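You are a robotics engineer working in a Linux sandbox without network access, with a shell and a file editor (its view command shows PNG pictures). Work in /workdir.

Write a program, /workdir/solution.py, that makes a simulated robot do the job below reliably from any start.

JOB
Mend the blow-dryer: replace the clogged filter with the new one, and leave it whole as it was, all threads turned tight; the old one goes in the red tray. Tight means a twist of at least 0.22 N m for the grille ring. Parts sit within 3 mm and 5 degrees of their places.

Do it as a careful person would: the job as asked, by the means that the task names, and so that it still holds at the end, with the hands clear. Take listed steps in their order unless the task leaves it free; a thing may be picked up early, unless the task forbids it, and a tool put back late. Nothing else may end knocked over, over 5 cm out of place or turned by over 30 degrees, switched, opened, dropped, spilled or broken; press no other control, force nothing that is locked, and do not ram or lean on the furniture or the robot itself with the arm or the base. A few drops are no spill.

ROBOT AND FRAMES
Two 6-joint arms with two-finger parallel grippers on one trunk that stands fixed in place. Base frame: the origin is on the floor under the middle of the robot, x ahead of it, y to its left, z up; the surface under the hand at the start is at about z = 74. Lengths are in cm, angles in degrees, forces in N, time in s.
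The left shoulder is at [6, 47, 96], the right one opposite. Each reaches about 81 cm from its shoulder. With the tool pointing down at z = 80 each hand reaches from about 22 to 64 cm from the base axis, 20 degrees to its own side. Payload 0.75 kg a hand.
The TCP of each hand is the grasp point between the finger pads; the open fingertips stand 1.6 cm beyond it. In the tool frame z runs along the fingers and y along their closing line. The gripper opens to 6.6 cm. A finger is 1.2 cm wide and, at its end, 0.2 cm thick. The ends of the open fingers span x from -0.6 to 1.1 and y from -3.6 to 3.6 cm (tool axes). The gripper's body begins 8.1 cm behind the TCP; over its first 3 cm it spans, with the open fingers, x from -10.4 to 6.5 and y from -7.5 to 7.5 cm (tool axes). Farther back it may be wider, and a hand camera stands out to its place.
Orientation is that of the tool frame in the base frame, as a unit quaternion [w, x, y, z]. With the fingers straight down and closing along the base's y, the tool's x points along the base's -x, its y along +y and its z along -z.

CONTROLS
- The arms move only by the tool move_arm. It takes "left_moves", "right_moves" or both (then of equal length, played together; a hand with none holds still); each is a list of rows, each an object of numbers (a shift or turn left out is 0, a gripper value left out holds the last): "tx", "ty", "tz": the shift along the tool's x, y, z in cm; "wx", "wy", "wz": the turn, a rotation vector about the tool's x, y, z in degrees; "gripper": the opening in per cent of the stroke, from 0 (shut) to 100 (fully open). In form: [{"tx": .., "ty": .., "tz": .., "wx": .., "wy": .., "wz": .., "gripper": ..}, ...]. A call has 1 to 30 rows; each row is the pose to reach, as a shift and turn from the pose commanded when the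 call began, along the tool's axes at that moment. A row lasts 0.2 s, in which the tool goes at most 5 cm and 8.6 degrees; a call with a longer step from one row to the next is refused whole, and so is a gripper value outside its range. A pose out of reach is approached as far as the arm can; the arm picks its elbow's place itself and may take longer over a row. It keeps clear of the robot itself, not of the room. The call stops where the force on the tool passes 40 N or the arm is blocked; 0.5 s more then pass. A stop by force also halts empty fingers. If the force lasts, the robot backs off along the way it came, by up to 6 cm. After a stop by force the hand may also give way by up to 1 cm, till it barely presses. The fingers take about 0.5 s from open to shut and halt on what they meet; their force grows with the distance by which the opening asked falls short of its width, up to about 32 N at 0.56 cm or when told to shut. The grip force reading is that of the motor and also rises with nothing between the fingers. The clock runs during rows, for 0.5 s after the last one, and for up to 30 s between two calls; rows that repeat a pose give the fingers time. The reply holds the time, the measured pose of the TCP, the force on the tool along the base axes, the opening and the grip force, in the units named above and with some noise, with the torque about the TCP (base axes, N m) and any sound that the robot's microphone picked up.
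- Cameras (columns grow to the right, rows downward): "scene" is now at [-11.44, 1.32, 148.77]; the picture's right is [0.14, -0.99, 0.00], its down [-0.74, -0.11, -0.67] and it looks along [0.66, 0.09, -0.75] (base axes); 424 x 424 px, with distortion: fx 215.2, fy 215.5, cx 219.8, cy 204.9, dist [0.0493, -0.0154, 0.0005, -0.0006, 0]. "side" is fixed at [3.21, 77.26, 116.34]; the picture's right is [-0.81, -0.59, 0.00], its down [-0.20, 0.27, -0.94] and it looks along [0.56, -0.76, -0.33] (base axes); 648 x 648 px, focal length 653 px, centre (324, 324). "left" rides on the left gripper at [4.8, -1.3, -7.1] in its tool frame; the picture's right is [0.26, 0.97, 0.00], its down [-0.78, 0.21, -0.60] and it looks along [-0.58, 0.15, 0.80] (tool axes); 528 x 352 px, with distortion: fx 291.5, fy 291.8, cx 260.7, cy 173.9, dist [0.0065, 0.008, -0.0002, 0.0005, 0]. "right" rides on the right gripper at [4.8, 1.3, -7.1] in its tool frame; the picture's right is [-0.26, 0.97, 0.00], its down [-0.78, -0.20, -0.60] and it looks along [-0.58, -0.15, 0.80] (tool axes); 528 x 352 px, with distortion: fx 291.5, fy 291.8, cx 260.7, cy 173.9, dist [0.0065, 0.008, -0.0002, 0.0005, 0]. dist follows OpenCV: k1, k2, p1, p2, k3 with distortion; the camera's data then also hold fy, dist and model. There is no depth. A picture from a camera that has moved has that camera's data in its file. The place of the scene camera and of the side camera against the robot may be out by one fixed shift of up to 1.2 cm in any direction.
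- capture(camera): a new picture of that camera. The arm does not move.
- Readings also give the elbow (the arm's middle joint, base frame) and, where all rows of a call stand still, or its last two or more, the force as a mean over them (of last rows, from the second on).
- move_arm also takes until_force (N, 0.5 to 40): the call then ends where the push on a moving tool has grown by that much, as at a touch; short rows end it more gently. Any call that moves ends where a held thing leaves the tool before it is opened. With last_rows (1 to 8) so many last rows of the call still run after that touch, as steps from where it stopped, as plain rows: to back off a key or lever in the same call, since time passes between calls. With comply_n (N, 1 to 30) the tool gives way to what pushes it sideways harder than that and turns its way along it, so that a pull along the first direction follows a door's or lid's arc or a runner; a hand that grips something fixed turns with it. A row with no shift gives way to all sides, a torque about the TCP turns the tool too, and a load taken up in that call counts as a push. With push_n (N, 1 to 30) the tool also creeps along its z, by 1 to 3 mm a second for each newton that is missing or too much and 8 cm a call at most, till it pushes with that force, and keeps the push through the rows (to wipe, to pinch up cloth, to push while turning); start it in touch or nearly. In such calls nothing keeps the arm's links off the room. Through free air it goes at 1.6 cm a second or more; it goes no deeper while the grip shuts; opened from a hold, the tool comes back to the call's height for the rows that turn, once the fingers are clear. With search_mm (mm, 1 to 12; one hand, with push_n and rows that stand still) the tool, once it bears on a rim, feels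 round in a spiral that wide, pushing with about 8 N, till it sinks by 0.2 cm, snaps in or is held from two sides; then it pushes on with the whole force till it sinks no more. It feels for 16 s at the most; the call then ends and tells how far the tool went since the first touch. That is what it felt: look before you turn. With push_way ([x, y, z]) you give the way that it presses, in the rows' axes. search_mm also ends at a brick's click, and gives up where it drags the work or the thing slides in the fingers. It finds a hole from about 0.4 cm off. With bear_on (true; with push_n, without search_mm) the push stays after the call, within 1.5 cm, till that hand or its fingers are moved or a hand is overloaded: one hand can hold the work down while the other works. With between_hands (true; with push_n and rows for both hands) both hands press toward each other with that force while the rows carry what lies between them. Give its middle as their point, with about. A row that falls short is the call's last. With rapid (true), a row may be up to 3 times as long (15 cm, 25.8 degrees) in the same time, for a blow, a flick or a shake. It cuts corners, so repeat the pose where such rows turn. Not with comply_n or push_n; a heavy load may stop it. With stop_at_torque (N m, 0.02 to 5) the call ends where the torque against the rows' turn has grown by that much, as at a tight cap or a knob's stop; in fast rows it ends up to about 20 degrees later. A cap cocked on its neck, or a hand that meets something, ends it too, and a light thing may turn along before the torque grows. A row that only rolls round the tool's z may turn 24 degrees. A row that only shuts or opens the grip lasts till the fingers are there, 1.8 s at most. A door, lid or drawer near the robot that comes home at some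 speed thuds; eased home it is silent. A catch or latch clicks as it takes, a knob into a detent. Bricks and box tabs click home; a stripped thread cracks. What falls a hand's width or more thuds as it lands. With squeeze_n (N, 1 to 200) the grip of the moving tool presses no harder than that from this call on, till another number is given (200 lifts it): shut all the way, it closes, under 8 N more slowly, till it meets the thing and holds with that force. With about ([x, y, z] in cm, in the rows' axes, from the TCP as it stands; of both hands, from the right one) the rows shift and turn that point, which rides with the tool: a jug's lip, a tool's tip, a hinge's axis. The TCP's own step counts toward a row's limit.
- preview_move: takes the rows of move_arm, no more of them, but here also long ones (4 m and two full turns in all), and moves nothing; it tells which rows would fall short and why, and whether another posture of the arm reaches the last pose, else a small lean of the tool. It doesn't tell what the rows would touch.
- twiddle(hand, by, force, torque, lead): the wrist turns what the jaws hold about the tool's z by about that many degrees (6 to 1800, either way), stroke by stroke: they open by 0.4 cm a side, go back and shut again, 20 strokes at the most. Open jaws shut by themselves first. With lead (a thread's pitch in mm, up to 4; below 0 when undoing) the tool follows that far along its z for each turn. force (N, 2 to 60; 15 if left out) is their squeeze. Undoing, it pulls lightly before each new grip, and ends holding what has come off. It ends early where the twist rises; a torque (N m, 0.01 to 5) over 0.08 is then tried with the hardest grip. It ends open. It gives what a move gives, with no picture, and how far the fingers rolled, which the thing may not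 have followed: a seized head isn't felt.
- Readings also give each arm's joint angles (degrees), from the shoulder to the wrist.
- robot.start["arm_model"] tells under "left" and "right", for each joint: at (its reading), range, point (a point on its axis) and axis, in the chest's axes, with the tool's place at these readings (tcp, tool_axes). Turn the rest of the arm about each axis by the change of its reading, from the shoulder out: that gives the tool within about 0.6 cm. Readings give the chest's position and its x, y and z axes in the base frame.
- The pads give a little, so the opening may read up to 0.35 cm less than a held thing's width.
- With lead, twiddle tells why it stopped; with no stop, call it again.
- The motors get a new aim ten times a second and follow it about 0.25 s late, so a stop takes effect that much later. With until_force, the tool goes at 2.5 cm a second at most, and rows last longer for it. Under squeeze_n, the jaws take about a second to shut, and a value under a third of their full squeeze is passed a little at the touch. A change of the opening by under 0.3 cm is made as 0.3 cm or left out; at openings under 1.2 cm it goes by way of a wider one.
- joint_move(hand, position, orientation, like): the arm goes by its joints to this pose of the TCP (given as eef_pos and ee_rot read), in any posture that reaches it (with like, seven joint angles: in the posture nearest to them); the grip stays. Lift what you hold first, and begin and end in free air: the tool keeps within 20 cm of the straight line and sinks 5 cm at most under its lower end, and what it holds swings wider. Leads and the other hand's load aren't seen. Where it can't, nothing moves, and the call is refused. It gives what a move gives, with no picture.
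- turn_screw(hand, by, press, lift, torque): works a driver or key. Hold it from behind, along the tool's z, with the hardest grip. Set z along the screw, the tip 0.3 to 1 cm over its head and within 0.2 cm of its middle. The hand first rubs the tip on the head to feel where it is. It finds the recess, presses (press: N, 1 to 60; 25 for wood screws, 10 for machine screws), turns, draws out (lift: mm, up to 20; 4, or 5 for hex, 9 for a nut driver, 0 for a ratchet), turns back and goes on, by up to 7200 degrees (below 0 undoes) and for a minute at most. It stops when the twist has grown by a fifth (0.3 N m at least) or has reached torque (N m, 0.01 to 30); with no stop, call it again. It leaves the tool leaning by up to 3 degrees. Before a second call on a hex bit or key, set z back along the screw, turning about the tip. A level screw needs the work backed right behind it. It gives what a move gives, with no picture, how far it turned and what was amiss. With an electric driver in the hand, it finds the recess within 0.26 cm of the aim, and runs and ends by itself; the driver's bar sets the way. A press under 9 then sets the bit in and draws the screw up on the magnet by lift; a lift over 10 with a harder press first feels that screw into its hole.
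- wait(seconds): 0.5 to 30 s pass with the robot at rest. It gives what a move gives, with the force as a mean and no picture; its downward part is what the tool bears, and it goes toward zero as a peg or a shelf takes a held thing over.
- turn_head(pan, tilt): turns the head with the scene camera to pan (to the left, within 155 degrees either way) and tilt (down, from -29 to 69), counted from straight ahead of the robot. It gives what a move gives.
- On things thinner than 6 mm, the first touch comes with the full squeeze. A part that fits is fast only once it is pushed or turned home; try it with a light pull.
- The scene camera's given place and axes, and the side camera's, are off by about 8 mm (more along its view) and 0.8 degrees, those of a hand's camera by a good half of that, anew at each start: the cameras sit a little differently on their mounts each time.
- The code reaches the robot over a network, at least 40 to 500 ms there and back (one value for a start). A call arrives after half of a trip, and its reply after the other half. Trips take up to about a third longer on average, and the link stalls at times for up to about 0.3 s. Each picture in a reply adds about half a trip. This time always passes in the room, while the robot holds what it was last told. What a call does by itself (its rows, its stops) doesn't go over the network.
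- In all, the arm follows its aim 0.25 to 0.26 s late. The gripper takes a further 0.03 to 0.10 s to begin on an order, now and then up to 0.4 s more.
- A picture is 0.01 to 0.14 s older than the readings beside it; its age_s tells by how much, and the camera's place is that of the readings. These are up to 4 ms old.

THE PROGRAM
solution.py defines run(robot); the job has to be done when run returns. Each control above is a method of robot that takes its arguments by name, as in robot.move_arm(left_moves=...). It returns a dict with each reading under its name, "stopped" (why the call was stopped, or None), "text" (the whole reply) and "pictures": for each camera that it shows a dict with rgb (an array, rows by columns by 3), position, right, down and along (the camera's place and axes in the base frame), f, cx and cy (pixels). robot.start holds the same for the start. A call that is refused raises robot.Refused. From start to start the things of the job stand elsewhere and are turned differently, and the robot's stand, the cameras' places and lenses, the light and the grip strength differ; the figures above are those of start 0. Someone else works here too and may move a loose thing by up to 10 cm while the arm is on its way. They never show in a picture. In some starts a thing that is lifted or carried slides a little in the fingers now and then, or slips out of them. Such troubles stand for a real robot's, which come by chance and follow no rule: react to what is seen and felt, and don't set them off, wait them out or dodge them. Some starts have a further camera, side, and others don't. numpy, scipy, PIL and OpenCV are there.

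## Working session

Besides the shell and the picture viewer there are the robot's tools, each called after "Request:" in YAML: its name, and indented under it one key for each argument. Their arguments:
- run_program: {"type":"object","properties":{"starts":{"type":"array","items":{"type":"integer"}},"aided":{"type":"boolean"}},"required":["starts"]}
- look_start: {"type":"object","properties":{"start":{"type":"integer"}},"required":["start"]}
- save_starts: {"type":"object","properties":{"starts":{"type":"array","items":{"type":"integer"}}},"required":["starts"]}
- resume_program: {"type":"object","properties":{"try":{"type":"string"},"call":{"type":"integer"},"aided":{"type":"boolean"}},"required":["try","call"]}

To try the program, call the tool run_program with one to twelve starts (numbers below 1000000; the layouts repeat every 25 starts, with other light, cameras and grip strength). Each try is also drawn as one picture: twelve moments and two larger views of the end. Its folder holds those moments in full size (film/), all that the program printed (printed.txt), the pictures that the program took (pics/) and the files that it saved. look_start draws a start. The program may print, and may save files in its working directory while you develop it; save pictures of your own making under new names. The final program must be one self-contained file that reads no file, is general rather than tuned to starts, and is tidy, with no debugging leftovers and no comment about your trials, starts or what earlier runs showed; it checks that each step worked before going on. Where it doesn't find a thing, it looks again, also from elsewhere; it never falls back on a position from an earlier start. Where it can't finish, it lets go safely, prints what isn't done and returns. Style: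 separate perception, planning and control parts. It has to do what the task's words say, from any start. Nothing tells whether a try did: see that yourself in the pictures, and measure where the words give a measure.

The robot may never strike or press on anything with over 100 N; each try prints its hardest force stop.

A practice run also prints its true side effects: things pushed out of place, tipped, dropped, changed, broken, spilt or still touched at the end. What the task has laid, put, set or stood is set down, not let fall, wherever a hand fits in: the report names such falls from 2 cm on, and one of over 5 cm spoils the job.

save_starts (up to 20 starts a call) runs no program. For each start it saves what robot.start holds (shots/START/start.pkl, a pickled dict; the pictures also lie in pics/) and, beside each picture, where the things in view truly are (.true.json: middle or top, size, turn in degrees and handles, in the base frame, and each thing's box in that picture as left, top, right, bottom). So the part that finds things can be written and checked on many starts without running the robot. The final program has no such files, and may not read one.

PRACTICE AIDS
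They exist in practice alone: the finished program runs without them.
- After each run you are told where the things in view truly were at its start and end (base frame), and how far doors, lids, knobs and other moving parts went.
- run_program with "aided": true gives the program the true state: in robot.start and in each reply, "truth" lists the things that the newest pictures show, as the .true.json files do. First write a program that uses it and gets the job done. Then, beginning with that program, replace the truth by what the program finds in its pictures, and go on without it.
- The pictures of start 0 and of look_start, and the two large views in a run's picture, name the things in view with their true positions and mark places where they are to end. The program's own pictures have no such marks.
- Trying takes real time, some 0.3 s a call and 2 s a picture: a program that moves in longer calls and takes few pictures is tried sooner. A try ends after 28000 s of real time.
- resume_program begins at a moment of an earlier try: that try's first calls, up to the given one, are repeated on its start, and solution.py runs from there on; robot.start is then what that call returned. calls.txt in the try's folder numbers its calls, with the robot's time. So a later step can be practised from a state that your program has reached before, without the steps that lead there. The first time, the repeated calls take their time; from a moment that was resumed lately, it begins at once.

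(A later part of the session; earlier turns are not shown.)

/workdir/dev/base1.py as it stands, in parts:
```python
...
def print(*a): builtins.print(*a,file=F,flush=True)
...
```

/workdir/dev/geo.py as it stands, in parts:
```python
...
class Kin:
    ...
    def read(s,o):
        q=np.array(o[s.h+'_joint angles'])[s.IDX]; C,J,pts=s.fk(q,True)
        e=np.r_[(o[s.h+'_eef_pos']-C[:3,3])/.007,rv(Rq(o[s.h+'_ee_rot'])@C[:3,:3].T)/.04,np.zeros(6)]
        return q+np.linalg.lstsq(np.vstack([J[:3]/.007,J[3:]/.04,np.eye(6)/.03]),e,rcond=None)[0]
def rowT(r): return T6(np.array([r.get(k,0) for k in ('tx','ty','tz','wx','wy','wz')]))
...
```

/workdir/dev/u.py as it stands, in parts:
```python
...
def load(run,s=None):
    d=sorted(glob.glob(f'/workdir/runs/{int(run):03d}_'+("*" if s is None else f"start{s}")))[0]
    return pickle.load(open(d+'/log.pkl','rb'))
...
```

Request:
resume_program:
  try: "006_start0"
  call: 14
  aided: true

```text
start 0: the program ran to its end; ended at 49 s after 21 calls; force stops 0; side effects: hd ring is still touched; picture: runs/007_start0/film.png
truly, at the start (base frame, cm): new filter middle [48.6, 36.4, 75.2], turned -75.0 degrees; black grille middle [48.1, 20.0, 89.1], turned -90.0 degrees; grille ring middle [48.1, 20.0, 88.4], turned -90.0 degrees; scrap top [50.1, -8.0, 74.4], turned -90.0 degrees; cream dryer housing middle [48.1, 14.4, 81.7], turned -90.0 degrees; wood-handled spoon middle [35.1, 16.0, 74.4], turned -82.0 degrees; red tray middle [50.1, -8.0, 75.3], turned -90.0 degrees
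truly, at the end (base frame, cm): new filter middle [48.6, 36.4, 75.2], turned -75.0 degrees; black grille middle [48.5, 19.8, 89.4], turned -91.0 degrees; grille ring middle [48.5, 19.8, 88.7], turned -101.0 degrees; scrap top [50.1, -8.0, 74.4], turned -90.0 degrees; cream dryer housing middle [48.1, 14.4, 81.9], turned -91.0 degrees; wood-handled spoon middle [35.1, 16.0, 74.4], turned -82.0 degrees; leaflet middle [78.6, 26.3, 87.3], turned -82.0 degrees; red tray middle [50.1, -8.0, 75.3], turned -90.0 degrees
7 [0.06, -0.02, -0.27] 5.86 31.5 stopped in row 26 (left hand): the torque grew by the amount asked; the commanded pose is now the measured one [('gr', 88.7, -88.0), ('cr', 81.9, -90.0)] {}
time: 29.0
left_eef_pos: [48.36, 19.78, 89.7]
left_ee_rot: [-0.011, 1.0, -0.029, 0.003]
left_contact_force: [-0.5, 0.8, 2.0]
left_wrist_torque: [0.06, -0.02, -0.27]
left_gripper_width: 5.86
left_grasp_force: 31.5
left_joint angles: [33.2, 33.6, 0.0, 71.8, -1.3, 74.9, -149.7]
left_elbow: [24.0, 35.2, 117.7]
right_eef_pos: [28.8, -2.91, 105.89]
right_ee_rot: [-0.002, -0.002, 1.0, -0.009]
right_contact_force: [0.4, 0.2, 1.1]
right_wrist_torque: [-0.02, 0.02, 0.01]
right_gripper_width: 6.59
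right_grasp_force: 0.1
right_joint angles: [62.7, 32.1, 0.0, 43.3, -0.2, 105.7, 62.4]
right_elbow: [15.58, -
hold -149.1 [0.09, 0.02, -0.14] 5.86 31.1 None [('gr', 88.7, -87.0), ('cr', 81.9, -90.0)] {}
0 -149.1 [0.1, 0.03, 0.11] 5.86 31.5 None [('gr', 88.7, -87.0), ('cr', 81.9, -90.0)] {}
1 -150.1 [0.13, 0.04, 0.25] 5.86 31.4 None [('gr', 88.7, -88.0), ('cr', 81.9, -90.0)] {}
2 -151.5 [0.19, 0.09, 0.33] 5.86 31.4 None [('gr', 88.7, -89.0), ('cr', 81.9, -90.0)] {}
3 -152.7 [0.2, 0.08, 0.29] 5.86 31.2 None [('gr', 88.7, -90.0), ('cr', 81.9, -90.0)] {}
4 -154.3 [0.19, 0.04, 0.34] 5.86 31.6 None [('gr', 88.7, -91.0), ('cr', 81.9, -90.0)] {}
5 -155.5 [0.16, 0.04, 0.37] 5.86 31.1 None [('gr', 88.7, -91.0), ('cr', 81.9, -91.0)] {}
6 -156.9 [0.16, 0.07, 0.41] 5.86 30.8 None [('gr', 88.7, -92.0), ('cr', 81.9, -91.0)] {}
7 -158.2 [0.17, 0.09, 0.45] 5.86 30.8 None [('gr', 88.7, -93.0), ('cr', 81.9, -91.0)] {}
8 -159.8 [0.22, 0.09, 0.54] 5.86 31.2 None [('gr', 88.7, -94.0), ('cr', 81.9, -91.0)] {}
9 -160.9 [0.25, 0.1, 0.55] 5.86 30.7 None [('gr', 88.7, -95.0), ('cr', 81.9, -91.0)] {}
10 -162.0 [-0.11, -0.02, 0.62] 5.86 31.6 None [('gr', 88.7, -95.0), ('cr', 81.9, -91.0)] {}
11 -163.4 [-0.14, -0.11, 0.64] 5.86 31.1 None [('gr', 88.7, -96.0), ('cr', 81.9, -91.0)] {}
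12 -164.7 [0.01, 0.15, 0.71] 5.86 31.1 None [('gr', 88.7, -97.0), ('cr', 81.9, -91.0)] {}
13 -166.2 [0.28, 0.0, 0.8] 5.86 30.8 None [('gr', 88.7, -98.0), ('cr', 81.9, -91.0)] {}
14 -167.0 [-0.03, 0.25, 0.89] 5.86 31.6 None [('gr', 88.7, -98.0), ('cr', 81.9, -91.0)] {}
15 -168.4 [-0.09, -0.05, 0.94] 5.86 31.2 None [('gr', 88.7, -99.0), ('cr', 81.9, -91.0)] {}
16 -169.8 [-0.09, 0.03, 0.97] 5.89 31.6 None [('gr', 88.7, -100.0), ('cr', 81.9, -91.0)] {}
17 -170.9 [-0.13, 0.01, 1.08] 5.89 31.7 None [('gr', 88.7, -101.0), ('cr', 81.9, -91.0)] {}
```

```bash
cd /workdir; sed -n 13,80p runs/006_start0/out.txt | cut -c1-215; cat > /tmp/j.py <<'E'
import sys,json; sys.path.insert(0,'dev')
from u import *; from geo import *
np.set_printoptions(precision=2,suppress=True,linewidth=190,sign=' ',floatmode='fixed')
L=load(6); K=Kin(L[0][2],'left'); qc=K.read(L[0][2]); C=K.fk(qc); q0=qc
for i,(n,k,o) in enumerate(L):
    if not n.startswith('move'): continue
    C=C@rowT(k['left_moves'][-1]); q1=K.ik(C,qc); q=K.read(o)
    if i>72: print(i,np.clip(q1-qc,-9,9)[:5],np.clip(q-q0,-9,9)[:5],(q-q1)[:5],o['left_eef_pos'][2],round(C[2,3],2),o['left_contact_force'][2])
    qc=q1;q0=q
E
python /tmp/j.py
```

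```text
back 28.8 [48.29 19.92 89.94] [  0.3    0.06 114.68] q6 149.6 w 5.86 32.0 F [-0.3, -0.8, 6.5] [0.1, 0.32, 0.01] [('bl', 48.3, 20.0, 89.4, -90.0, 1), ('gr', 48.3, 20.0, 88.9, -148.0, 1)]
open 30.9 [48.3  19.9  89.93] [  0.21   0.06 114.65] q6 149.6 w 6.59 0.0 F [0.0, 0.0, 0.1] [-0.01, 0.01, 0.03] [('bl', 48.3, 20.0, 89.4, -90.0, 1), ('gr', 48.3, 20.0, 88.9, -148.0, 1)]
up 32.2 [48.13 20.04 91.55] [  0.71  -0.01 114.93] q6 149.8 w 6.59 0.1 F [0.3, -0.5, -2.6] [-0.08, -0.11, -0.01] [('bl', 48.3, 20.0, 89.4, -90.0, 1), ('gr', 48.3, 20.0, 88.9, -148.0, 1)]
look [48.49 19.87 91.97] [-0.27  0.08  0.29] [-1.64 -1.06 -1.36] 0.7
down 42.7 [48.35 20.08 90.01] [  0.88   0.02 175.  ] q6 -151.0 w 6.59 0.1 F [-5.8, 4.2, -0.3] [-0.04, -0.07, -0.01] [('bl', 48.3, 20.0, 89.4, -90.0, 1), ('gr', 48.3, 20.0, 88.9, -148.0, 1)]
grip 44.5 [48.39 20.06 90.02] [  1.    -0.27 174.92] q6 -151.0 w 5.84 31.9 F [-1.7, -0.8, 1.0] [-0.09, 0.06, 0.03] [('bl', 48.3, 20.0, 89.4, -90.0, 1), ('gr', 48.3, 20.0, 88.9, -148.0, 1)]
turn 45.9 [48.37 20.07 90.04] [  -0.71    0.61 -125.7 ] q6 -91.7 w 5.84 32.0 F [-2.5, 1.1, 7.2] [0.08, 0.2, -0.05] [('bl', 48.4, 19.8, 89.4, -91.0, 2), ('gr', 48.4, 19.8, 88.9, -89.0, 2)]
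turn 47.4 [48.32 20.04 90.07] [ -0.24   0.77 -65.97] q6 -31.9 w 5.84 31.9 F [-1.8, -0.4, 8.8] [0.05, 0.03, -0.07] [('bl', 48.6, 19.7, 89.4, -91.0, 3), ('gr', 48.6, 19.8, 88.9, -29.0, 3)]
turn 48.8 [48.24 19.91 90.09] [ 0.23  0.65 -6.19] q6 28.1 w 5.84 32.4 F [-0.2, -2.6, 4.7] [0.25, 0.03, -0.06] [('bl', 48.7, 19.8, 89.4, -91.0, 3), ('gr', 48.7, 19.9, 88.9, 31.0, 3)]
turn 50.4 [48.34 19.89 90.1 ] [ 0.28  0.48 54.44] q6 88.6 w 5.84 31.6 F [2.2, -2.4, 5.7] [0.11, 0.22, -0.08] [('bl', 48.7, 20.0, 89.4, -91.0, 3), ('gr', 48.7, 20.0, 89.0, 91.0, 3)]
turn 51.8 [48.44 19.96 90.17] [  0.49   0.28 114.02] q6 148.1 w 5.84 31.9 F [-2.6, 1.3, -2.7] [-0.07, -0.11, -0.05] [('bl', 48.5, 20.1, 89.4, -91.0, 2), ('gr', 48.5, 20.1, 89.0, 151.0, 2)]
lift 52.9 [48.45 19.97 90.17] [  0.46   0.22 114.61] q6 148.7 w 5.84 31.9 F [-2.4, 2.0, -3.1] [-0.08, -0.36, -0.03] [('bl', 48.6, 20.1, 89.4, -91.0, 2), ('gr', 48.5, 20.1, 89.0, 152.0, 2)]
lift 54.0 [48.38 20.11 90.26] [  1.02   0.1  114.81] q6 148.8 w 5.84 32.3 F [-4.4, 4.2, -6.1] [-0.06, -0.39, -0.01] [('bl', 48.5, 20.3, 89.5, -91.0, 2), ('gr', 48.5, 20.3, 89.1, 152.0, 2)]
lift 55.0 [48.36 20.17 90.43] [  1.34   0.08 114.9 ] q6 148.9 w 5.84 32.2 F [-3.9, 2.1, -6.5] [-0.05, -0.29, -0.03] [('bl', 48.5, 20.3, 89.6, -91.0, 3), ('gr', 48.4, 20.4, 89.3, 152.0, 3)]
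back 56.5 [48.41 20.07 90.18] [  0.82   0.29 114.92] q6 148.9 w 5.84 32.1 F [2.1, -1.7, 4.9] [0.13, 0.26, 0.01] [('bl', 48.5, 20.2, 89.4, -91.0, 2), ('gr', 48.5, 20.3, 89.0, 152.0, 2)]
open 57.6 [48.47 20.1  90.18] [  0.72   0.1  114.9 ] q6 148.9 w 6.59 0.1 F [-1.4, 1.6, 0.3] [-0.01, 0.05, 0.01] [('bl', 48.5, 20.2, 89.4, -91.0, 2), ('gr', 48.5, 20.2, 89.0, 152.0, 2)]
up 58.8 [48.27 20.17 92.08] [  1.24   0.09 114.92] q6 148.9 w 6.59 0.0 F [-0.1, -0.3, -1.6] [-0.11, -0.11, -0.02] [('bl', 48.5, 20.2, 89.4, -91.0, 2), ('gr', 48.5, 20.2, 89.0, 152.0, 2)]
look [48.77 20.05 91.75] [-0.3  -0.02  0.38] [-0.49 -2.14 -0.55] 0.75
down 70.5 [48.31 20.34 90.01] [  1.32  -0.58 174.88] q6 -153.1 w 6.59 0.0 F [-5.9, 5.0, 0.5] [-0.09, -0.11, 0.01] [('bl', 48.5, 20.2, 89.4, -91.0, 2), ('gr', 48.5, 20.2, 89.0, 152.0, 2)]
grip 72.3 [48.29 20.26 90.03] [  1.35  -0.4  174.87] q6 -153.1 w 5.92 32.3 F [-0.5, 0.6, 3.2] [0.05, 0.21, -0.02] [('bl', 48.5, 20.3, 89.4, -91.0, 3), ('gr', 48.5, 20.3, 89.0, 151.0, 3)]
turn 73.7 [48.34 20.1  90.06] [  -0.91    0.56 -125.92] q6 -93.9 w 5.94 32.1 F [-4.0, 1.4, -0.5] [-0.31, -0.31, -0.04] [('bl', 48.5, 20.1, 89.4, -91.0, 2), ('gr', 48.5, 20.1, 89.1, -149.0, 2)]
turn 75.1 [48.38 20.11 90.1 ] [ -0.34   0.74 -65.96] q6 -33.9 w 5.94 32.2 F [-2.4, -0.2, 0.8] [-0.11, -0.15, -0.01] [('bl', 48.6, 20.1, 89.4, -91.0, 3), ('gr', 48.6, 20.1, 89.1, -89.0, 3)]
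turn 76.6 [48.31 20.15 90.11] [ 0.28  0.91 -5.75] q6 26.4 w 5.94 32.5 F [-1.9, 0.0, -0.7] [-0.14, -0.09, -0.01] [('bl', 48.6, 20.1, 89.4, -91.0, 3), ('gr', 48.6, 20.2, 89.1, -29.0, 3)]
turn 78.1 [48.31 20.14 90.14] [ 0.69  0.77 53.95] q6 86.0 w 5.94 32.4 F [-1.2, -1.7, 2.7] [0.01, 0.01, -0.01] [('bl', 48.6, 20.1, 89.4, -91.0, 3), ('gr', 48.6, 20.2, 89.1, 31.0, 4)]
turn 79.5 [48.35 20.16 90.15] [  1.11   0.24 114.21] q6 146.3 w 5.94 32.2 F [-3.0, -0.1, -0.1] [-0.08, -0.09, 0.01] [('bl', 48.6, 20.1, 89.4, -91.0, 3), ('gr', 48.6, 20.2, 89.2, 91.0, 4)]
lift 80.8 [48.29 20.18 90.23] [  1.37   0.19 114.59] q6 146.7 w 5.94 31.4 F [-3.5, 1.9, -0.2] [-0.15, -0.11, 0.0] [('bl', 48.5, 20.2, 89.4, -91.0, 3), ('gr', 48.5, 20.3, 89.2, 91.0, 5)]
lift 81.8 [48.25 20.27 90.37] [  1.84   0.17 114.62] q6 146.7 w 5.94 32.4 F [-3.7, 1.3, -2.3] [-0.1, -0.12, -0.01] [('bl', 48.5, 20.2, 89.4, -91.0, 2), ('gr', 48.5, 20.3, 89.4, 91.0, 5)]
lift 82.9 [48.25 20.31 90.7 ] [  2.14   0.06 114.59] q6 146.7 w 5.94 32.0 F [-4.4, 3.7, -1.7] [-0.08, -0.12, 0.03] [('bl', 48.5, 20.3, 89.4, -91.0, 2), ('gr', 48.4, 20.4, 89.7, 91.0, 5)]
ringup 84.4 [48.47 20.27 92.41] [  2.57   0.11 114.63] q6 146.7 w 5.94 31.8 F [-2.8, 0.8, -1.9] [-0.11, -0.05, 0.0] [('bl', 48.5, 20.3, 89.4, -91.0, 2), ('gr', 48.7, 20.4, 91.5, 91.0, 5)]
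ringup 86.2 [48.6  20.26 94.67] [  2.81   0.08 114.95] q6 147.0 w 5.94 32.0 F [-0.5, -0.7, -3.4] [-0.08, -0.09, 0.01] [('bl', 48.5, 20.3, 89.4, -91.0, 2), ('gr', 48.8, 20.3, 93.7, 91.0, 5)]
put 96.4 [38.07 41.97 77.02] [-0.16 -0.16 -0.1 ] q6 9.2 w 5.89 30.2 F [0.6, -0.3, 3.0] [0.04, 0.11, -0.02] [('bl', 48.5, 20.3, 89.4, -91.0, 2), ('gr', 38.3, 42.1, 75.9, -17.0, 2)]
put 97.4 [38.07 41.99 76.25] [-0.17 -0.25 -0.09] q6 9.2 w 5.89 30.6 F [0.9, 0.6, 1.8] [0.04, 0.14, -0.04] [('bl', 48.5, 20.3, 89.4, -91.0, 2), ('gr', 38.3, 42.1, 75.1, -17.0, 2)]
put 98.5 [38.02 42.   75.96] [-0.15 -0.15 -0.09] q6 9.2 w 5.89 30.8 F [-0.7, -0.7, 6.3] [0.18, 0.17, 0.02] [('bl', 48.5, 20.3, 89.4, -91.0, 2), ('gr', 38.2, 42.1, 74.9, -17.0, 2)]
put 99.5 [38.03 42.01 75.95] [-0.15 -0.21 -0.04] q6 9.3 w 5.89 31.1 F [-4.4, -0.4, 15.3] [0.46, 0.18, 0.1] [('bl', 48.5, 20.3, 89.4, -91.0, 2), ('gr', 38.2, 42.1, 74.9, -17.0, 2)]
open 101.4 [38.04 41.9  75.95] [-0.33 -0.22  0.16] q6 9.3 w 6.56 0.0 F [0.2, -2.7, 2.3] [0.06, 0.02, 0.04] [('bl', 48.5, 20.3, 89.4, -91.0, 2), ('gr', 38.3, 42.1, 74.7, -17.0, 0)]
grip 118.5 [48.48 20.28 90.85] [ 0.16  0.07 -0.18] q6 31.9 w 5.1 31.7 F [-0.7, 1.2, 2.4] [0.02, 0.05, 0.01] [('bl', 48.5, 20.3, 89.4, -91.0, 2), ('cr', 48.1, 14.5, 82.1, -91.0, 2)]
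up 120.6 [48.44 20.24 92.54] [ 0.32  0.75 -0.18] q6 31.9 w 5.1 32.2 F [0.3, -0.3, -3.4] [-0.08, -0.08, -0.02] [('bl', 48.4, 20.2, 91.1, -91.0, 9), ('cr', 48.1, 14.5, 82.1, -91.0, 2)]
up 122.7 [48.47 20.22 95.08] [ 0.37  0.72 -0.27] q6 31.9 w 5.1 31.9 F [0.8, -1.0, -3.0] [-0.08, -0.1, -0.01] [('bl', 48.4, 20.2, 93.7, -91.0, 9), ('cr', 48.1, 14.5, 82.1, -91.0, 2)]
put 129.9 [36.24 32.19 78.15] [-0.17 -0.19  0.24] q6 25.5 w 5.1 32.2 F [0.8, -1.0, 1.5] [0.11, 0.14, 0.04] [('bl', 36.1, 32.3, 76.7, -90.0, 10), ('cr', 48.1, 14.5, 82.1, -91.0, 2)]
put 131.0 [36.24 32.21 77.36] [-0.13 -0.17  0.24] q6 25.5 w 5.1 32.2 F [1.0, 0.0, 1.1] [0.09, 0.11, -0.03] [('bl', 36.1, 32.3, 75.9, -90.0, 10), ('cr', 48.1, 14.5, 82.1, -91.0, 2)]
put 132.0 [36.22 32.21 77.09] [-0.12 -0.14  0.23] q6 25.5 w 5.1 31.8 F [0.8, 0.4, 1.7] [0.06, 0.12, 0.01] [('bl', 36.1, 32.3, 75.7, -90.0, 10), ('cr', 48.1, 14.5, 82.1, -91.0, 2)]
put 133.0 [36.22 32.21 76.71] [-0.12 -0.17  0.24] q6 25.5 w 5.1 31.7 F [0.3, -0.3, 1.8] [0.05, 0.13, -0.03] [('bl', 36.2, 32.3, 75.3, -90.0, 3), ('cr', 48.1, 14.5, 82.1, -91.0, 2)]
open 134.6 [36.23 32.26 76.69] [ 0.06 -0.25  0.35] q6 25.9 w 5.62 0.1 F [0.9, -0.3, 1.8] [0.02, 0.15, 0.04] [('bl', 36.1, 32.4, 75.2, -90.0, 0), ('cr', 48.1, 14.5, 82.1, -91.0, 2)]
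grip 149.5 [48.74 20.22 90.38] [ 0.12  0.11 -0.27] q6 31.7 w 1.06 31.9 F [-3.7, 2.7, 2.5] [-0.13, -0.05, -0.02] [('cl', 48.5, 20.3, 88.7, -91.0, 2), ('cr', 48.1, 14.5, 82.1, -91.0, 2)]
up 151.8 [48.66 20.24 92.02] [0.44 0.61 0.07] q6 32.1 w 1.06 31.8 F [0.1, -0.4, -2.4] [-0.09, -0.11, 0.02] [('cl', 48.4, 20.3, 90.4, -91.0, 2), ('cr', 48.1, 14.5, 82.1, -91.0, 2)]
up 154.1 [48.73 20.21 94.75] [0.4  0.56 0.04] q6 32.1 w 1.06 31.8 F [-0.5, -0.9, -2.9] [-0.08, -0.09, 0.0] [('cl', 48.5, 20.2, 93.1, -91.0, 2), ('cr', 48.1, 14.5, 82.1, -91.0, 2)]
put 161.4 [29.11 24.99 78.03] [ 0.08 -0.39  0.07] q6 42.2 w 1.06 31.5 F [0.1, -1.4, 2.3] [0.09, 0.08, -0.01] [('cl', 28.8, 25.2, 76.4, -80.0, 1), ('cr', 48.1, 14.5, 82.1, -91.0, 2)]
put 162.4 [29.09 25.02 77.14] [ 0.15 -0.33  0.14] q6 42.2 w 1.06 32.1 F [0.0, 0.3, 2.6] [0.1, 0.11, -0.04] [('cl', 28.8, 25.2, 75.5, -80.0, 1), ('cr', 48.1, 14.5, 82.1, -91.0, 2)]
put 163.5 [29.16 24.98 76.91] [ 0.02 -0.48  0.17] q6 42.2 w 1.06 32.2 F [-0.3, -0.4, 6.2] [0.17, 0.04, -0.02] [('cl', 28.8, 25.2, 75.2, -80.0, 1), ('cr', 48.1, 14.5, 82.1, -91.0, 2)]
put 164.5 [29.17 24.96 76.85] [-0.08 -0.53  0.16] q6 42.1 w 1.06 32.3 F [-3.0, 2.6, 14.6] [0.23, 0.22, 0.0] [('cl', 28.8, 25.1, 75.2, -79.0, 0), ('cr', 48.1, 14.5, 82.1, -91.0, 2)]
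open 167.1 [29.16 24.97 76.88] [ 0.09 -0.42  0.05] q6 42.1 w 2.96 0.1 F [-1.1, 0.6, -1.2] [-0.11, -0.08, 0.01] [('cl', 28.9, 25.1, 75.2, -79.0, 0), ('cr', 48.1, 14.5, 82.1, -91.0, 2)]
end 179.4 [48.36 20.19 92.71] [ 0.08 -0.03  0.03] q6 32.3 w 6.56 0.0 F [0.2, -0.3, 2.2] [0.08, 0.1, 0.0] [('cl', 28.9, 25.1, 75.2, -79.0, 0), ('cr', 48.1, 14.5, 82.1, -91.0, 2)]
74 [-0.00  2.54  0.09 -0.03 -2.63] [ 0.00  2.78  0.08  0.03 -2.75] [ 0.10 -0.53 -0.49  0.42  0.44] 76.64 76.2 3.0
75 [-0.00  1.38 -0.01 -0.01 -1.37] [-0.03  1.28  0.09 -0.01 -1.46] [ 0.08 -0.64 -0.39  0.42  0.35] 75.87 75.4 1.8
76 [-0.00  0.52 -0.02 -0.01 -0.51] [-0.00  0.47  0.04 -0.00 -0.41] [ 0.07 -0.69 -0.33  0.43  0.45] 75.59 75.1 6.3
77 [-0.00  0.53 -0.02 -0.01 -0.50] [-0.01  0.01  0.01 -0.03 -0.08] [ 0.07 -1.21 -0.30  0.40  0.87] 75.58 74.8 15.3
78 [ 0.00  0.00  0.00  0.00  0.00] [ 0.08  0.00 -0.02  0.32 -0.03] [ 0.15 -1.20 -0.32  0.73  0.85] 75.57 74.8 2.3
80 [ 0.01 -7.89 -0.30 -0.49  6.61] [ 0.03 -5.04 -0.06 -0.81  5.71] [ 0.17  1.65 -0.09  0.41 -0.05] 78.54 79.46 -3.5
82 [-0.02 -6.14 -1.83  0.35  7.35] [-0.01 -6.33 -1.40  0.02  6.98] [ 0.19  1.46  0.34  0.08 -0.42] 82.7 83.67 -3.0
84 [-0.02 -9.00 -9.00  0.37  9.00] [-0.16 -9.00 -9.00  0.43  9.00] [ 0.04  1.23  0.51  0.13 -0.36] 94.85 95.8 -2.9
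85 [ 9.00  9.00 -9.00  1.11  9.00] [ 9.00  9.00 -9.00  0.69  9.00] [-0.02 -0.81  1.28 -0.29 -0.82] 95.96 95.92 -1.8
86 [-0.23  0.00 -0.13  0.14 -0.42] [ 0.03  0.73 -1.45  0.00  0.78] [ 0.24 -0.08 -0.04 -0.43  0.37] 96.07 95.98 -0.8
88 [-0.26 -0.00  6.30  0.15 -6.60] [-0.21  0.47  4.83  0.29 -5.79] [ 0.29  0.39 -1.51 -0.29  1.19] 93.13 92.7 1.8
89 [-0.05 -0.00  0.22 -0.14  0.12] [-0.21  0.04  0.67  0.01 -0.29] [ 0.13  0.42 -1.06 -0.14  0.77] 92.76 92.59 1.9
91 [ 0.16  1.74  1.44 -0.14 -2.58] [ 0.01  0.84  2.05 -0.19 -2.89] [-0.03 -0.48 -0.45 -0.19  0.46] 90.95 90.31 1.7
92 [ 0.15 -0.00  0.25  0.05 -0.41] [ 0.12  0.40  0.03 -0.02 -0.26] [-0.06 -0.08 -0.66 -0.26  0.61] 90.58 90.18 1.3
94 [ 0.00  0.00  0.00  0.00  0.00] [ 0.09  0.05  0.13 -0.02 -0.14] [ 0.04 -0.03 -0.53 -0.28  0.46] 90.47 90.18 2.4
95 [-0.06 -2.85 -3.05  0.09  3.87] [-0.02 -0.29 -2.77  0.22  3.72] [ 0.08  2.53 -0.25 -0.15  0.32] 92.16 94.27 -3.4
97 [-0.04 -0.79 -3.46 -0.14  4.25] [ 0.02 -0.74 -3.62 -0.06  4.36] [ 0.14  2.58 -0.41 -0.08  0.43] 94.7 96.76 -3.0
100 [-5.76 -9.00  9.00 -0.24 -9.00] [-5.44 -9.00  9.00 -0.25 -9.00] [ 0.46  1.65 -0.92 -0.09  0.51] 93.91 94.44 0.1
102 [-0.26  9.00  9.00  0.24 -9.00] [-0.74  9.00  9.00  0.39 -9.00] [-0.01 -0.50 -0.38  0.06  0.20] 79.2 78.78 1.4
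104 [ 0.00  2.40  0.20  0.05 -2.59] [-0.03  2.38 -0.02 -0.01 -2.32] [-0.04 -0.52 -0.59 -0.01  0.47] 77.77 77.28 1.5
105 [ 0.00  1.15  0.04  0.03 -1.19] [-0.01  1.27  0.05 -0.03 -1.29] [-0.05 -0.39 -0.58 -0.06  0.37] 76.98 76.58 1.1
106 [ 0.00  0.50  0.01  0.01 -0.50] [ 0.02  0.44  0.03  0.01 -0.44] [-0.03 -0.45 -0.56 -0.06  0.44] 76.71 76.28 1.7
107 [ 0.00  0.50  0.00  0.01 -0.50] [ 0.00  0.61  0.03  0.00 -0.67] [-0.02 -0.33 -0.53 -0.07  0.26] 76.33 75.98 1.8
108 [ 0.00  0.00  0.00  0.00  0.00] [ 0.03  0.02  0.03 -0.33 -0.05] [ 0.00 -0.31 -0.50 -0.40  0.21] 76.31 75.98 1.8
110 [ 0.46 -7.41 -0.36  0.20  6.36] [ 0.59 -5.26 -0.05  0.23  5.96] [ 0.13  1.83 -0.19 -0.36 -0.19] 79.51 80.52 -2.3
112 [-0.12 -5.74 -2.27 -0.13  7.22] [-0.03 -6.09 -1.87  0.18  7.14] [ 0.23  1.48  0.22 -0.05 -0.27] 83.85 84.81 -3.2
114 [-0.10 -9.00 -9.00 -0.44  9.00] [-0.28 -9.00 -9.00 -0.42  9.00] [ 0.05  1.49  0.17 -0.03 -0.23] 94.87 95.83 -3.1
115 [ 6.12  9.00 -9.00  0.16  9.00] [ 6.08  9.00 -9.00 -0.08  9.00] [ 0.01 -0.54  0.77 -0.27 -0.32] 95.99 95.92 -1.5
117 [ 0.00  0.00  0.00  0.00  0.00] [ 0.03  0.41 -0.82  0.00  0.46] [ 0.04 -0.13 -0.05 -0.26  0.13] 96.05 95.92 -1.6
118 [-0.32  1.58  5.20  0.24 -6.68] [-0.15  1.64  4.37  0.29 -6.05] [ 0.21 -0.07 -0.89 -0.21  0.76] 92.32 91.8 1.6
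119 [-0.16 -0.00 -0.01 -0.06  0.09] [-0.20  0.03  0.27  0.02 -0.17] [ 0.17 -0.03 -0.61 -0.13  0.50] 92.15 91.81 0.6
121 [ 0.04  1.06  2.64 -0.07 -3.79] [ 0.00  0.88  2.38 -0.01 -3.51] [ 0.13 -0.21 -0.87 -0.06  0.77] 90.13 89.51 2.1
123 [ 0.00  0.00  0.00  0.00  0.00] [ 0.01  0.09  0.08 -0.11 -0.11] [ 0.14 -0.12 -0.79 -0.17  0.66] 90.01 89.51 2.5
124 [ 0.03 -3.04 -3.06  0.04  3.90] [ 0.03 -0.49 -2.31 -0.01  3.38] [ 0.14  2.43 -0.03 -0.22  0.15] 91.64 93.77 -2.4
126 [ 0.00 -0.92 -3.82  0.04  4.73] [-0.01 -0.80 -3.89 -0.00  4.63] [ 0.12  2.54 -0.10 -0.26  0.05] 94.38 96.57 -2.9
129 [ 9.00 -9.00  9.00  0.53 -9.00] [ 9.00 -9.00  9.00  0.11 -9.00] [ 0.07  1.46 -0.68 -0.68  0.30] 93.89 94.39 -0.6
131 [-0.32  9.00  9.00  0.45 -9.00] [-0.16  9.00  9.00  0.57 -9.00] [ 0.23 -0.64 -0.52 -0.56  0.58] 79.22 78.7 1.8
133 [ 0.00  2.54  0.20  0.13 -2.73] [-0.09  2.62  0.23 -0.01 -2.90] [ 0.14 -0.56 -0.49 -0.70  0.41] 77.65 77.2 2.3
134 [ 0.00  1.39  0.04  0.07 -1.43] [ 0.00  1.52  0.07  0.03 -1.50] [ 0.15 -0.43 -0.46 -0.75  0.34] 76.76 76.4 2.6
135 [ 0.00  0.53  0.00  0.03 -0.53] [-0.03  0.41  0.00  0.00 -0.62] [ 0.11 -0.54 -0.46 -0.77  0.26] 76.52 76.1 6.2
136 [ 0.00  0.53 -0.00  0.03 -0.53] [-0.01  0.08  0.02  0.09 -0.20] [ 0.10 -1.00 -0.44 -0.72  0.58] 76.47 75.8 14.6
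137 [ 0.00  0.00  0.00  0.00  0.00] [ 0.03  0.01 -0.12 -0.10  0.31] [ 0.13 -0.99 -0.55 -0.82  0.89] 76.5 75.8 -1.2
139 [-0.06 -7.90 -0.30  0.37  6.85] [-0.01 -5.54  0.04  0.51  5.84] [ 0.18  1.37 -0.21 -0.68 -0.12] 79.66 80.36 -3.1
141 [-0.05 -6.09 -2.35 -0.36  7.58] [ 0.03 -6.06 -1.92 -0.07  7.69] [ 0.26  1.40  0.21 -0.39 -0.00] 83.78 84.65 -4.3
143 [-0.08 -9.00 -9.00 -1.16  9.00] [-0.07 -9.00 -9.00 -0.94  9.00] [ 0.27  1.23  0.47 -0.17 -0.34] 94.86 95.78 -3.0
144 [ 0.00  0.00  0.00  0.00  0.00] [ 0.05 -0.12 -0.12 -0.18  0.24] [ 0.32  1.11  0.36 -0.35 -0.10] 94.98 95.78 -2.2
145 [-6.84  9.00 -9.00  0.19  9.00] [-6.84  9.00 -9.00  0.42  9.00] [ 0.32 -0.61  0.87 -0.12 -0.65] 97.28 97.24 -2.0
147 [-3.93  9.00 -9.00 -0.38  3.47] [-3.95  9.00 -9.00 -0.42  4.04] [ 0.30 -0.13  0.24 -0.16 -0.08] 95.21 95.22 -1.2
149 [-0.10  0.94  4.96  0.05 -5.80] [-0.03  0.72  4.30 -0.03 -5.33] [ 0.37 -0.36 -0.42 -0.25  0.39] 92.33 91.8 2.2
```

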